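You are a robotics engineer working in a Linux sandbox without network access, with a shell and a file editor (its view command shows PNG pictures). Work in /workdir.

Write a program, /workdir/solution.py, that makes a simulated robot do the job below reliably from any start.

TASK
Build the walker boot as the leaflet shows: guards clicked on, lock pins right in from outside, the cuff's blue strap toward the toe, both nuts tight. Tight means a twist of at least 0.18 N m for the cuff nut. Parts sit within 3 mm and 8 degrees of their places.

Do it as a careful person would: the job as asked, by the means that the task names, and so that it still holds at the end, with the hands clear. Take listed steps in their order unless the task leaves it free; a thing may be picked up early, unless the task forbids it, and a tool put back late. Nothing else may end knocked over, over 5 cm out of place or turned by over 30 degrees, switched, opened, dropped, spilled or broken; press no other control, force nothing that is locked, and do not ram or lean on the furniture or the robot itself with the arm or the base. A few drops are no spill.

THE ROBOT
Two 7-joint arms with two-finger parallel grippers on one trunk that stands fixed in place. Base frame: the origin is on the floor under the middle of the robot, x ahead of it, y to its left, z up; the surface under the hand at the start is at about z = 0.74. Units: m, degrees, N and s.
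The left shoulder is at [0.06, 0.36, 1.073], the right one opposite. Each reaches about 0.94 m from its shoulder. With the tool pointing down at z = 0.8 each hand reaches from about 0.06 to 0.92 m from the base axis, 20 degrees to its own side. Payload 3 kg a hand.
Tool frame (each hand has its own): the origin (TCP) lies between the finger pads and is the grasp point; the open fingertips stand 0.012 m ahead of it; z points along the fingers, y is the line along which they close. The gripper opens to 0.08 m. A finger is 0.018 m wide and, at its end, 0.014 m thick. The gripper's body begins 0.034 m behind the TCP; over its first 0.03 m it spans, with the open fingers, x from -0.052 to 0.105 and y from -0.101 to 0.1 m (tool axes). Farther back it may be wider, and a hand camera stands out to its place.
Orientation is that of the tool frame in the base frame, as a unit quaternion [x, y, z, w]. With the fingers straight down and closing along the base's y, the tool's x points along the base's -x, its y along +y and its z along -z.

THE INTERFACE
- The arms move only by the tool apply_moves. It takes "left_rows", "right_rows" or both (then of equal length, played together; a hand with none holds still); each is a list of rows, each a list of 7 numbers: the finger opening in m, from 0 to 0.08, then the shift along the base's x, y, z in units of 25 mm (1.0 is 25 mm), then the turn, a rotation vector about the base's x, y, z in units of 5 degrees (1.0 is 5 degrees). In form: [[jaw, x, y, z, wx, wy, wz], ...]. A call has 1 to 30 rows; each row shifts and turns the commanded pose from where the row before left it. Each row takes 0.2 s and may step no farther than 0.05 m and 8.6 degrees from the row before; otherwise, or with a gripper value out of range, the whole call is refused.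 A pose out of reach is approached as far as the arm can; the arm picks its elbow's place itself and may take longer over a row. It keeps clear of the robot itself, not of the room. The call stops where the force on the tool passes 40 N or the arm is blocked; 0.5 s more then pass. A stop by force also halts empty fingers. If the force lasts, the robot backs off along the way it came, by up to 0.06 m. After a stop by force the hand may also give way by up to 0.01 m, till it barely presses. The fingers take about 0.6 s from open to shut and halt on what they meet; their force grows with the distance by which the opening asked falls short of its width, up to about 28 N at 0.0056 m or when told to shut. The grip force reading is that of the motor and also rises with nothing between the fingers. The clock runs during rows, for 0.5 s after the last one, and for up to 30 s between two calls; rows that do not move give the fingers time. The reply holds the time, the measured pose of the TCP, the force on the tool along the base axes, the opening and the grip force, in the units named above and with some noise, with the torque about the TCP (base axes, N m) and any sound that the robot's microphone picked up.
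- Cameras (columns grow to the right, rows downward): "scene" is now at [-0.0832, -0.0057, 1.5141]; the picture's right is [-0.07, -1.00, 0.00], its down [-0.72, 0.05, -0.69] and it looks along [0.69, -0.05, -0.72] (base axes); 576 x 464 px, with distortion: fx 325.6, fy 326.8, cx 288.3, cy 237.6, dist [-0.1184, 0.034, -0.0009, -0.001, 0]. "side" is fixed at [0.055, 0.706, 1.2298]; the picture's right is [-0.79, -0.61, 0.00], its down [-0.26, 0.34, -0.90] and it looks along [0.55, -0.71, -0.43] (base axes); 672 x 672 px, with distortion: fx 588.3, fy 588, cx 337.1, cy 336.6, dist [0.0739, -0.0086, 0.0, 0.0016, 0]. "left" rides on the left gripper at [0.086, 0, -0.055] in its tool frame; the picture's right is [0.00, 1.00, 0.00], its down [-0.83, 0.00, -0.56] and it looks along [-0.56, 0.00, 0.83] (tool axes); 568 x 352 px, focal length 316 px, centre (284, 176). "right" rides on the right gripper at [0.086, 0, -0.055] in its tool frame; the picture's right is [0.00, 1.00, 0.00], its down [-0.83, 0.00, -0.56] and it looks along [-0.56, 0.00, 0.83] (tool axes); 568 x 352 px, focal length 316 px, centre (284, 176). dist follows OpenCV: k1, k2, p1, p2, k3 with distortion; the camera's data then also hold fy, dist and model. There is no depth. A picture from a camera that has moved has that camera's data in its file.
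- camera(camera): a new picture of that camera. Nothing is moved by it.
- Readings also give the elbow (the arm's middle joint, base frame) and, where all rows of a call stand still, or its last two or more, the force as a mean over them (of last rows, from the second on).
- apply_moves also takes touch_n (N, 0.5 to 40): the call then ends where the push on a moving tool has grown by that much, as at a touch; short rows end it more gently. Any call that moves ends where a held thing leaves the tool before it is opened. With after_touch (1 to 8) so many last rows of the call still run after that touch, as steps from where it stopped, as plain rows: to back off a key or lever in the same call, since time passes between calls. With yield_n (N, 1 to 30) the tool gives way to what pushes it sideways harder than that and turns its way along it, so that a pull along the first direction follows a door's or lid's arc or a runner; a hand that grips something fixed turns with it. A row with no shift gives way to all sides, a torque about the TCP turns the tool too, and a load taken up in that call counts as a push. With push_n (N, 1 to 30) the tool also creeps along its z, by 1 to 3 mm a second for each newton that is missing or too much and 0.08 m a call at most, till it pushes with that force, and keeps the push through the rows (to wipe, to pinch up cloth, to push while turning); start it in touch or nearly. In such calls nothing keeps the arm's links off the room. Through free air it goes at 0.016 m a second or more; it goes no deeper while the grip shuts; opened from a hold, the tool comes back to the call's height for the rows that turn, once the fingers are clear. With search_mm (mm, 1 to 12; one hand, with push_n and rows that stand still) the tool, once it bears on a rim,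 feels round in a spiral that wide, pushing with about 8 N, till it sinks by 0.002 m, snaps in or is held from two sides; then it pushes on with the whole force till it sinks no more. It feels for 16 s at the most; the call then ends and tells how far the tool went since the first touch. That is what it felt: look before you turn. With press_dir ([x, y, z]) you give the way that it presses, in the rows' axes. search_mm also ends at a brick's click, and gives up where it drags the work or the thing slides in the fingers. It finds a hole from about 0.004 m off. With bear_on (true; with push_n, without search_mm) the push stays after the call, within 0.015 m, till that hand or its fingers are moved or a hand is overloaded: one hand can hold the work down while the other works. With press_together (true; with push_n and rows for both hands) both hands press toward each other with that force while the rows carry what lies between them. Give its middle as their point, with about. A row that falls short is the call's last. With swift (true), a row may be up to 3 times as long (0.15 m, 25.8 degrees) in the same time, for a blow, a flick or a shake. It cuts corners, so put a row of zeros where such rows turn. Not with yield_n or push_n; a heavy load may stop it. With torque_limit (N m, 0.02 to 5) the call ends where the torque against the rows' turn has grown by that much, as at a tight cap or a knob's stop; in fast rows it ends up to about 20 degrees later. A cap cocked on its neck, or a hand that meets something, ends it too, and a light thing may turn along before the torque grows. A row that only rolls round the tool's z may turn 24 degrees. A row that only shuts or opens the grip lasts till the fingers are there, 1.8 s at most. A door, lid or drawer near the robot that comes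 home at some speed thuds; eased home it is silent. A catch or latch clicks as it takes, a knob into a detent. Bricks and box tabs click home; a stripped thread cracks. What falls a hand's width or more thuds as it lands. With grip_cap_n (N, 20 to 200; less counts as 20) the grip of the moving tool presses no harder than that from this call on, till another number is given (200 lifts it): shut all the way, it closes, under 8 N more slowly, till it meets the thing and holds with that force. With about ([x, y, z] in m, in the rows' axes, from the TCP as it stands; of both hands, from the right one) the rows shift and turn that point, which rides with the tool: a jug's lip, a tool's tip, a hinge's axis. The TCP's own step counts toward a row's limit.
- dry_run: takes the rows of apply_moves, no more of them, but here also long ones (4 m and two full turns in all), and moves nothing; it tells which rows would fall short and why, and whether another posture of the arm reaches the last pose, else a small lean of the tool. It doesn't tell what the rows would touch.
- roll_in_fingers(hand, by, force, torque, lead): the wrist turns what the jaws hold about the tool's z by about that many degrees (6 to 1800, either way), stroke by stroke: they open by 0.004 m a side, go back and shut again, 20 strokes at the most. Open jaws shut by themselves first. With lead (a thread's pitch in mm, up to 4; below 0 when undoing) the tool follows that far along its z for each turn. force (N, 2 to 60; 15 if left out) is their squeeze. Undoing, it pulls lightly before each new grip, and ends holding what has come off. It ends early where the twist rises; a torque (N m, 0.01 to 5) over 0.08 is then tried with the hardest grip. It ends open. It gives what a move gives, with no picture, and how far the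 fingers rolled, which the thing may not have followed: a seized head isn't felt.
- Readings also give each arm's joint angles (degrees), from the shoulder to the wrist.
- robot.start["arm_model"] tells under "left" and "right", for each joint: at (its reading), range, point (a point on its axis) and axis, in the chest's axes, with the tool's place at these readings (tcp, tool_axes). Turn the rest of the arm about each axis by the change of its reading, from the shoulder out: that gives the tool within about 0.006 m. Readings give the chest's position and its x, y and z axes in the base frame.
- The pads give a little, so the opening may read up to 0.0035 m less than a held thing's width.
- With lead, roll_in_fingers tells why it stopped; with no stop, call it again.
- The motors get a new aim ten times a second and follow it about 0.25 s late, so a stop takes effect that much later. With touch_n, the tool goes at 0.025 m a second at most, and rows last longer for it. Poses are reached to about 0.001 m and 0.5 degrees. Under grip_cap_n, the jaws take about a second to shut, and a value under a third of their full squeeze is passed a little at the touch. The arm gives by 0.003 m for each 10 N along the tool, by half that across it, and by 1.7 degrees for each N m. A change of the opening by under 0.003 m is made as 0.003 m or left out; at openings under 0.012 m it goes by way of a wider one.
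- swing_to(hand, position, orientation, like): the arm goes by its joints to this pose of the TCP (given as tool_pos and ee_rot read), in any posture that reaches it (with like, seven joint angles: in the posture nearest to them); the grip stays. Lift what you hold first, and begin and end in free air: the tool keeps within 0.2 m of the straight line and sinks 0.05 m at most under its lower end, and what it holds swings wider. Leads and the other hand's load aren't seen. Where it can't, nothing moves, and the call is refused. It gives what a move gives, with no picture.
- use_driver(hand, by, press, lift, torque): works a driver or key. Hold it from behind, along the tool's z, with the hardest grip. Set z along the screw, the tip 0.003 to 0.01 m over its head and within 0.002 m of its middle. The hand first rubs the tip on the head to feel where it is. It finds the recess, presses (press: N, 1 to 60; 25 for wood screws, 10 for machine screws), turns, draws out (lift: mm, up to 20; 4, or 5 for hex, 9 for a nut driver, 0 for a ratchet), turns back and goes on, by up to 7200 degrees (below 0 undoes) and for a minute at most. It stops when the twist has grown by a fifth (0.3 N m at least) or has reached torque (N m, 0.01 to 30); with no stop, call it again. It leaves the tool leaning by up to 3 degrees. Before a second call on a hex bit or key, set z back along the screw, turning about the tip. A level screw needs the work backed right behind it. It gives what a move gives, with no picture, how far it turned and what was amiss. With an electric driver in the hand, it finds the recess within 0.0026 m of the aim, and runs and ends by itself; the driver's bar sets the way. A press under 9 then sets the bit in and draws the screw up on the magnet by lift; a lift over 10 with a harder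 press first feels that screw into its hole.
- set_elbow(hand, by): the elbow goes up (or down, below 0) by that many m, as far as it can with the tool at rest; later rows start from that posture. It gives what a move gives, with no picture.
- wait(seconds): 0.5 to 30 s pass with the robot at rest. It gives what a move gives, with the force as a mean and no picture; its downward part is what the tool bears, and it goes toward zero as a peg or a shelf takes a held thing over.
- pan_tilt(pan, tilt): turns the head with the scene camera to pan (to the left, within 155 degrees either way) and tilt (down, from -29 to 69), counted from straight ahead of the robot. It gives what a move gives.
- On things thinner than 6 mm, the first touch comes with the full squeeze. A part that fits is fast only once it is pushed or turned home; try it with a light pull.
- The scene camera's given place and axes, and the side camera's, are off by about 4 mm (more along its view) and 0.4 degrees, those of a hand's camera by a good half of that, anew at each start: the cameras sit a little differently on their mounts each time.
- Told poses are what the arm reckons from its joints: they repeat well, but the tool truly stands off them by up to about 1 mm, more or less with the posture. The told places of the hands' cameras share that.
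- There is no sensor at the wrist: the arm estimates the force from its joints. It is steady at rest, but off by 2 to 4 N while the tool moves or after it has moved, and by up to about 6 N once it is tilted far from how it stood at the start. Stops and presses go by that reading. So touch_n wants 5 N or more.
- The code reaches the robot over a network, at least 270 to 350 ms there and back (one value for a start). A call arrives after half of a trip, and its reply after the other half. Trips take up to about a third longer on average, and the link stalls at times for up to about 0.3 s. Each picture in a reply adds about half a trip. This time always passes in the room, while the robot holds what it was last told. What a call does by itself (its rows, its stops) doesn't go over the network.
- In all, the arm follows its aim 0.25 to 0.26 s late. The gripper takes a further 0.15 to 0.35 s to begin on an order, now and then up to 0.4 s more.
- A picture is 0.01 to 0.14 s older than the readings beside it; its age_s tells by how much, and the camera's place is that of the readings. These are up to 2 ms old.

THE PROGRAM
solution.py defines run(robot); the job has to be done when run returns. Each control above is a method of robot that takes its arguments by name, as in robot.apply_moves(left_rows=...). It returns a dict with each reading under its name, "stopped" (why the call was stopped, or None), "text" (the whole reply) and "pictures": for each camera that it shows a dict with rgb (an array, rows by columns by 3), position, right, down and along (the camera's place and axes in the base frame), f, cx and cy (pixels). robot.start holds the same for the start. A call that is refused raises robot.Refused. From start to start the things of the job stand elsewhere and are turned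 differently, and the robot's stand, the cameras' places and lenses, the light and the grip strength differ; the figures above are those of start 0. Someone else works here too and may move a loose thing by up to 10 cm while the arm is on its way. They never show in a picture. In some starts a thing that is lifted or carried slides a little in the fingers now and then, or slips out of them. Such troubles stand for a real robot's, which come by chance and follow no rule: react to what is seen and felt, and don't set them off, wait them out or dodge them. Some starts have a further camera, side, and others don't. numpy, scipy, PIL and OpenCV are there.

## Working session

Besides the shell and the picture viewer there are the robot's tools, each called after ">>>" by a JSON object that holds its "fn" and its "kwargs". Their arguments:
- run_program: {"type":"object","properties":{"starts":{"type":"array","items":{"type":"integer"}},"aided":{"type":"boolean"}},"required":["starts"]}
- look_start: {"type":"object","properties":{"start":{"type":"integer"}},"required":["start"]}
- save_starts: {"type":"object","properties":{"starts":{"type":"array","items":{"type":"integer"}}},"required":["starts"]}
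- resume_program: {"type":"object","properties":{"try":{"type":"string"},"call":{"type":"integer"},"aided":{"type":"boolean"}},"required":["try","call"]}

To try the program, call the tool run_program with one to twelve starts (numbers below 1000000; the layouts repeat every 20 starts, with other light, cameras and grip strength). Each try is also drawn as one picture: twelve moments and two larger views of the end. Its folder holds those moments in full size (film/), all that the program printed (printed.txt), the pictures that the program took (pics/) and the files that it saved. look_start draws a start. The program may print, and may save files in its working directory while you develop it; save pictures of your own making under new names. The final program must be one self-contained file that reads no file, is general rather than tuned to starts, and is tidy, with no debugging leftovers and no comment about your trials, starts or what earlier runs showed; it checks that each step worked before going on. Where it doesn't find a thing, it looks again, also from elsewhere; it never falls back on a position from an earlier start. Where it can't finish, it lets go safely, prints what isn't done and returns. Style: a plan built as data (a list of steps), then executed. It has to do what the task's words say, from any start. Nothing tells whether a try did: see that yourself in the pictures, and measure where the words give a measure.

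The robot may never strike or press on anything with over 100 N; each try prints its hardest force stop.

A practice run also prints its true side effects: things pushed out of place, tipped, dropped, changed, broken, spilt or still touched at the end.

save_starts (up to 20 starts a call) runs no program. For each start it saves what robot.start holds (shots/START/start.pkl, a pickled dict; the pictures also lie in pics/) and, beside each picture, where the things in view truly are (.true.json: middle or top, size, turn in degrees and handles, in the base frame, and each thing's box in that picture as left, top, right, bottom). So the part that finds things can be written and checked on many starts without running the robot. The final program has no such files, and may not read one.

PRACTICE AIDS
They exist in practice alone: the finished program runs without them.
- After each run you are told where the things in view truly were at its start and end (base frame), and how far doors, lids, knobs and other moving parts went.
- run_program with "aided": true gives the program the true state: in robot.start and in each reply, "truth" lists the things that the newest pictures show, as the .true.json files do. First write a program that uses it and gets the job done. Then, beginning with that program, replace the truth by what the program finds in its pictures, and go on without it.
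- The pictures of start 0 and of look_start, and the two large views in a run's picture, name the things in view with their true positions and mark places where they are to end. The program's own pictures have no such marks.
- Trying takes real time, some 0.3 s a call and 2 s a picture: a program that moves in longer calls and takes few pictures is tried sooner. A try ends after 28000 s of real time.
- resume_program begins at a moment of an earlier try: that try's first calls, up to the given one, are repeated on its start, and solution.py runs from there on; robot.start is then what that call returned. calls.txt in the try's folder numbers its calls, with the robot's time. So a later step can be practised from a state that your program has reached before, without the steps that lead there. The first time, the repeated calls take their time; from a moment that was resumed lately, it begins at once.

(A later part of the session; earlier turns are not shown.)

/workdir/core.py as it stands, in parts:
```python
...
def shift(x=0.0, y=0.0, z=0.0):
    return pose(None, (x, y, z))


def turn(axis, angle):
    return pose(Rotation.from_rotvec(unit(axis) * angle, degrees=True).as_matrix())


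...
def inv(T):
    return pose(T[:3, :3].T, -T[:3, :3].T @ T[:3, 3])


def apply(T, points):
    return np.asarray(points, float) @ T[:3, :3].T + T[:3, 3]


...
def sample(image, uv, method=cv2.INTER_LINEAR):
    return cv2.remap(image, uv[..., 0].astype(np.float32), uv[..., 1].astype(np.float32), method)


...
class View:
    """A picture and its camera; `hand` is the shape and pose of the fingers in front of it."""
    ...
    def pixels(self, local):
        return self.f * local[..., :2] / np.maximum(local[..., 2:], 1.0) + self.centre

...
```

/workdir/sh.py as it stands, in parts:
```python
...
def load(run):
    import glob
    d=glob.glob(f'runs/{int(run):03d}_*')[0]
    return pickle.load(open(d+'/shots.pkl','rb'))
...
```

View /workdir/start0/pics/000_scene.png

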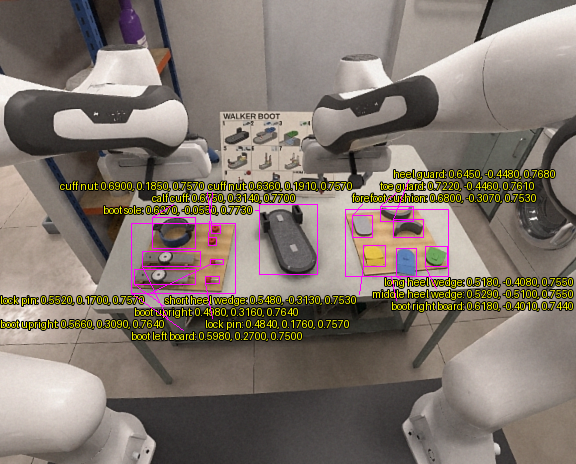

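View /workdir/start0/pics/000_side.png

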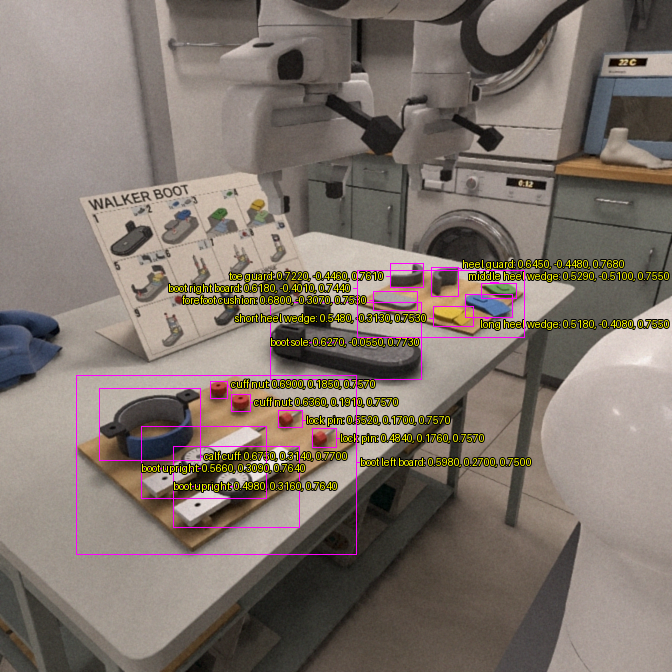

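```bash
cd /workdir && python3 - <<'E'
import json
for s in (0,3,14):
    for t in json.load(open(f'shots/{s}/pics/000_scene.true.json'))['things']:
        if 'leaf' in t['name'] or 'board' in t['name'] or 'cloth' in t['name']: print(s,t)
print(set(t['name'] for s in range(20) for c in ('scene','side','left','right') for t in json.load(open(f'shots/{s}/pics/000_{c}.true.json'))['things']))
E
cat mont.py; cat sh.py; cat lib0.py | head -60; python3 - <<'E'
import cv2,numpy as np,pickle
ims=[]
for s in (0,3,14,7):
    d=pickle.load(open(f'/workdir/shots/{s}/start.pkl','rb'))
    ims.append(np.hstack([d['pictures'][c]['rgb'] for c in('left','right')]))
cv2.imwrite('/workdir/v/a.png',np.vstack(ims)[...,::-1])
E
```

```text
0 {'name': 'boot left board', 'centre': [0.598, 0.27, 0.75], 'size': [0.268, 0.27, 0.02], 'yaw': -96.0, 'tilt': 0, 'foot_top_z': [0.74, 0.76], 'box': [131, 223, 235, 293]}
0 {'name': 'boot right board', 'centre': [0.618, -0.401, 0.744], 'size': [0.268, 0.27, 0.008], 'yaw': -88.0, 'tilt': 0, 'foot_top_z': [0.74, 0.748], 'box': [345, 209, 448, 276]}
3 {'name': 'boot right board', 'centre': [0.631, -0.347, 0.744], 'size': [0.268, 0.27, 0.008], 'yaw': -86.0, 'tilt': 0, 'foot_top_z': [0.74, 0.748], 'box': [332, 197, 428, 262]}
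3 {'name': 'boot left board', 'centre': [0.625, 0.262, 0.75], 'size': [0.268, 0.27, 0.02], 'yaw': -107.0, 'tilt': 0, 'foot_top_z': [0.74, 0.76], 'box': [148, 203, 252, 274]}
14 {'name': 'boot leaflet', 'centre': [0.764, -0.07, 0.873], 'size': [0.42, 0.193, 0.265], 'yaw': -83.0, 'tilt': 0, 'foot_top_z': [0.74, 1.005], 'box': [231, 96, 367, 199]}
14 {'name': 'boot right board', 'centre': [0.465, -0.345, 0.744], 'size': [0.268, 0.27, 0.008], 'yaw': -90.0, 'tilt': 0, 'foot_top_z': [0.74, 0.748], 'box': [346, 206, 449, 281]}
{'heel guard', 'boot right board', 'boot sole', 'boot upright', 'boot left board', 'middle heel wedge', 'calf cuff', 'toe guard', 'cuff nut', 'long heel wedge', 'forefoot cushion', 'boot leaflet', 'short heel wedge', 'lock pin'}
import cv2,numpy as np,sys
def mont(ims,cols,scale=1):
    ims=[cv2.resize(i,None,fx=scale,fy=scale,interpolation=cv2.INTER_CUBIC if scale>1 else cv2.INTER_AREA) if scale!=1 else i for i in ims]
    h=max(i.shape[0] for i in ims);w=max(i.shape[1] for i in ims)
    rows=(len(ims)+cols-1)//cols
    M=np.zeros((rows*h,cols*w,3),np.uint8)
    for k,i in enumerate(ims):
        if i.ndim==2:i=cv2.cvtColor(i,cv2.COLOR_GRAY2BGR)
        M[k//cols*h:k//cols*h+i.shape[0],k%cols*w:k%cols*w+i.shape[1]]=i
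    return M
if __name__=='__main__':
    out,cols,scale=sys.argv[1],int(sys.argv[2]),float(sys.argv[3])
    cv2.imwrite(out,mont([cv2.imread(f) for f in sys.argv[4:]],cols,scale))
import pickle,sys,cv2,numpy as np
from mont import mont
def load(run):
    import glob
    d=glob.glob(f'runs/{int(run):03d}_*')[0]
    return pickle.load(open(d+'/shots.pkl','rb'))
if __name__=='__main__':
    S=load(sys.argv[1]); cols=int(sys.argv[2]); sc=float(sys.argv[3])
    sel=[]
    for a in sys.argv[4:]:
        if a.isdigit(): sel.append(int(a))
        else: sel+=[i for i,s in enumerate(S) if s['tag']==a]
    ims=[]
    for i in sel:
        im=cv2.cvtColor(S[i]['pic']['rgb'],cv2.COLOR_RGB2BGR)
        if S[i]['cam'] in('left','right'): im=cv2.rotate(im,cv2.ROTATE_180)
        im=(255*(im/255.)**0.75).astype(np.uint8)
        im=cv2.resize(im,None,fx=sc,fy=sc,interpolation=cv2.INTER_CUBIC)
        cv2.putText(im,f"{i} {S[i]['tag']}",(5,im.shape[0]-8),0,0.6,(0,0,255),2); ims.append(im)
    cv2.imwrite('v/a.png',mont(ims,cols))
import numpy as np, cv2, pickle, json, time
from scipy.spatial.transform import Rotation as Rot
np.set_printoptions(precision=4,suppress=True,linewidth=200)
DOWN=np.array([[-1.,0,0],[0,1,0],[0,0,-1]])
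CAM_P=np.array([0.086,0,-0.055])
CAM_R=np.array([[0,1,0],[-0.8272,0,-0.5619],[-0.5619,0,0.8272]]).T  # cols: right, down, along in tool
def rz(a): return Rot.from_euler('z',a,degrees=True).as_matrix()
def rx(a): return Rot.from_euler('x',a,degrees=True).as_matrix()
def ry(a): return Rot.from_euler('y',a,degrees=True).as_matrix()
class B:
    def __init__(s,robot):
        s.r=robot; s.last=robot.start; s.jaw={'left':robot.start['left_grip_width'],'right':robot.start['right_grip_width']}; s.n=0; s.shots=[]
        s.truth=robot.start.get('truth')
    def upd(s,r):
        if 'left_tool_pos' in r or 'right_tool_pos' in r: s.last={**s.last,**r}
        return r
    def pose(s,h): return np.array(s.last[h+'_tool_pos']),Rot.from_quat(s.last[h+'_ee_rot']).as_matrix()
    def rows(s,h,p,R=None,jaw=None,step=0.04,astep=7.5):
        p0,R0=s.pose(h)
        if R is None:R=R0
        if jaw is not None: s.jaw[h]=jaw
        d=np.array(p)-p0; w=Rot.from_matrix(R@R0.T).as_rotvec(degrees=True)
        n=max(1,int(np.ceil(np.linalg.norm(d)/step)),int(np.ceil(np.linalg.norm(w)/astep)))
        return [[s.jaw[h],*(d/n/0.025),*(w/n/5)]]*n
    def move(s,h,p,R=None,jaw=None,step=0.04,astep=7.5,**kw):
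        rows=s.rows(h,p,R,jaw,step,astep)
        for i in range(0,len(rows),30):
            r=s.upd(s.r.apply_moves(**{h+'_rows':[list(map(float,x)) for x in rows[i:i+30]]},**kw))
            if r['stopped']: print('STOP',r['stopped']); break
        return r
    def shot(s,cam,tag=''):
        r=s.r.camera(camera=cam); pic=r['pictures'][cam]
        s.shots.append(dict(tag=tag,cam=cam,pic=pic,truth=r.get('truth'),last={k:v for k,v in s.last.items() if k not in('pictures','text','arm_model')}))
        return r
    def save(s): pickle.dump(s.shots,open('shots.pkl','wb'))
    def campose(s,eye,target,downhint):
        a=unit(np.array(target)-eye); r=unit(np.cross(downhint,a)); d=np.cross(a,r)
        Rc=np.array([r,d,a]).T; R=Rc@CAM_R.T
        R=Rot.from_matrix(R).as_matrix()
        return np.array(eye)-R@CAM_P,R
```

View /workdir/v/a.png

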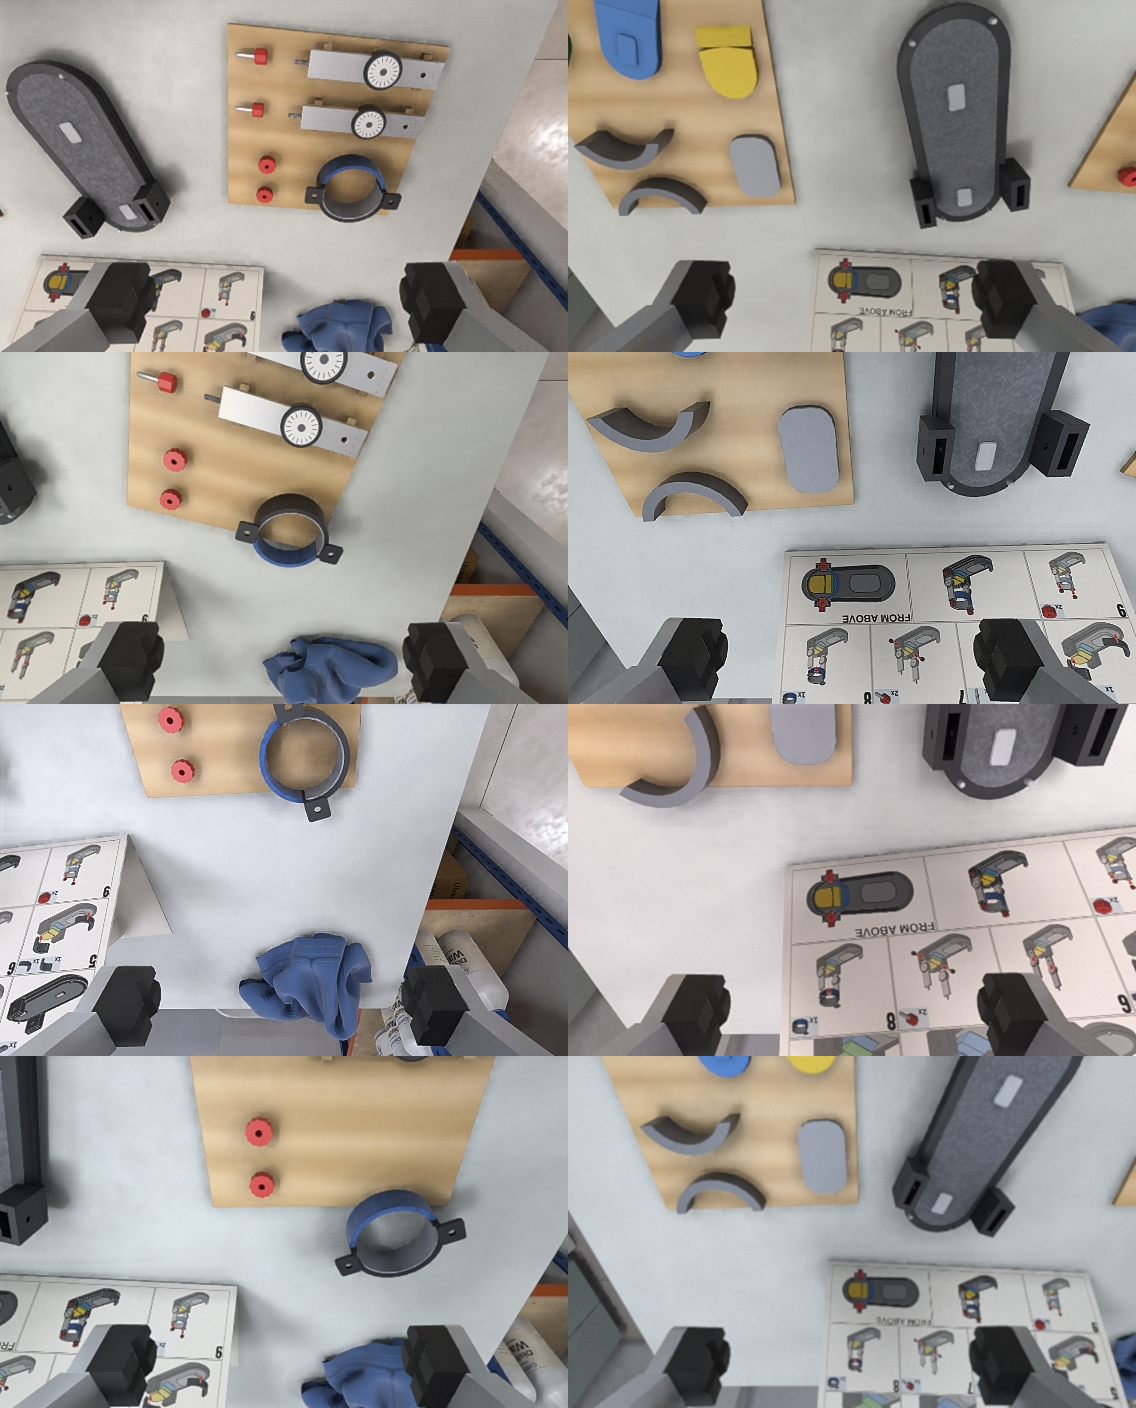

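```bash
cd /workdir && cat > t2.py <<'E'
from core import *
import pickle,json,sys
ims=[]
for s,cam in ((14,'side'),(14,'scene'),(14,'right')):
    d=pickle.load(open(f'shots/{s}/start.pkl','rb'))
    v=View(d['pictures'][cam]); t=[t for t in json.load(open(f'shots/{s}/pics/000_scene.true.json'))['things'] if 'leaf' in t['name']][0]
    B=shift(*np.array(t['centre'][:2])*1000,740)@turn(Z,t['yaw'])
    row=[]
    for a in (55,60):
        P=B@shift(y=-96.5)@turn(X,a)
        u,w=np.meshgrid(np.arange(-250,250,1.),np.arange(360,-40,-1.))
        uv=v.pixels(apply(inv(v.pose)@P,np.stack([u,w,0*u],-1)))
        im=sample(v.rgb,uv)
        for k in range(0,500,50): im[:6,k]=(255,0,0)
        for k in range(10,400,50): im[k,:6]=(255,0,0)
        row.append(im)
    ims.append(np.hstack(row))
cv2.imwrite('v/a.png',np.vstack(ims)[...,::-1])
E
python3 t2.py
```

```text
(no output)
```

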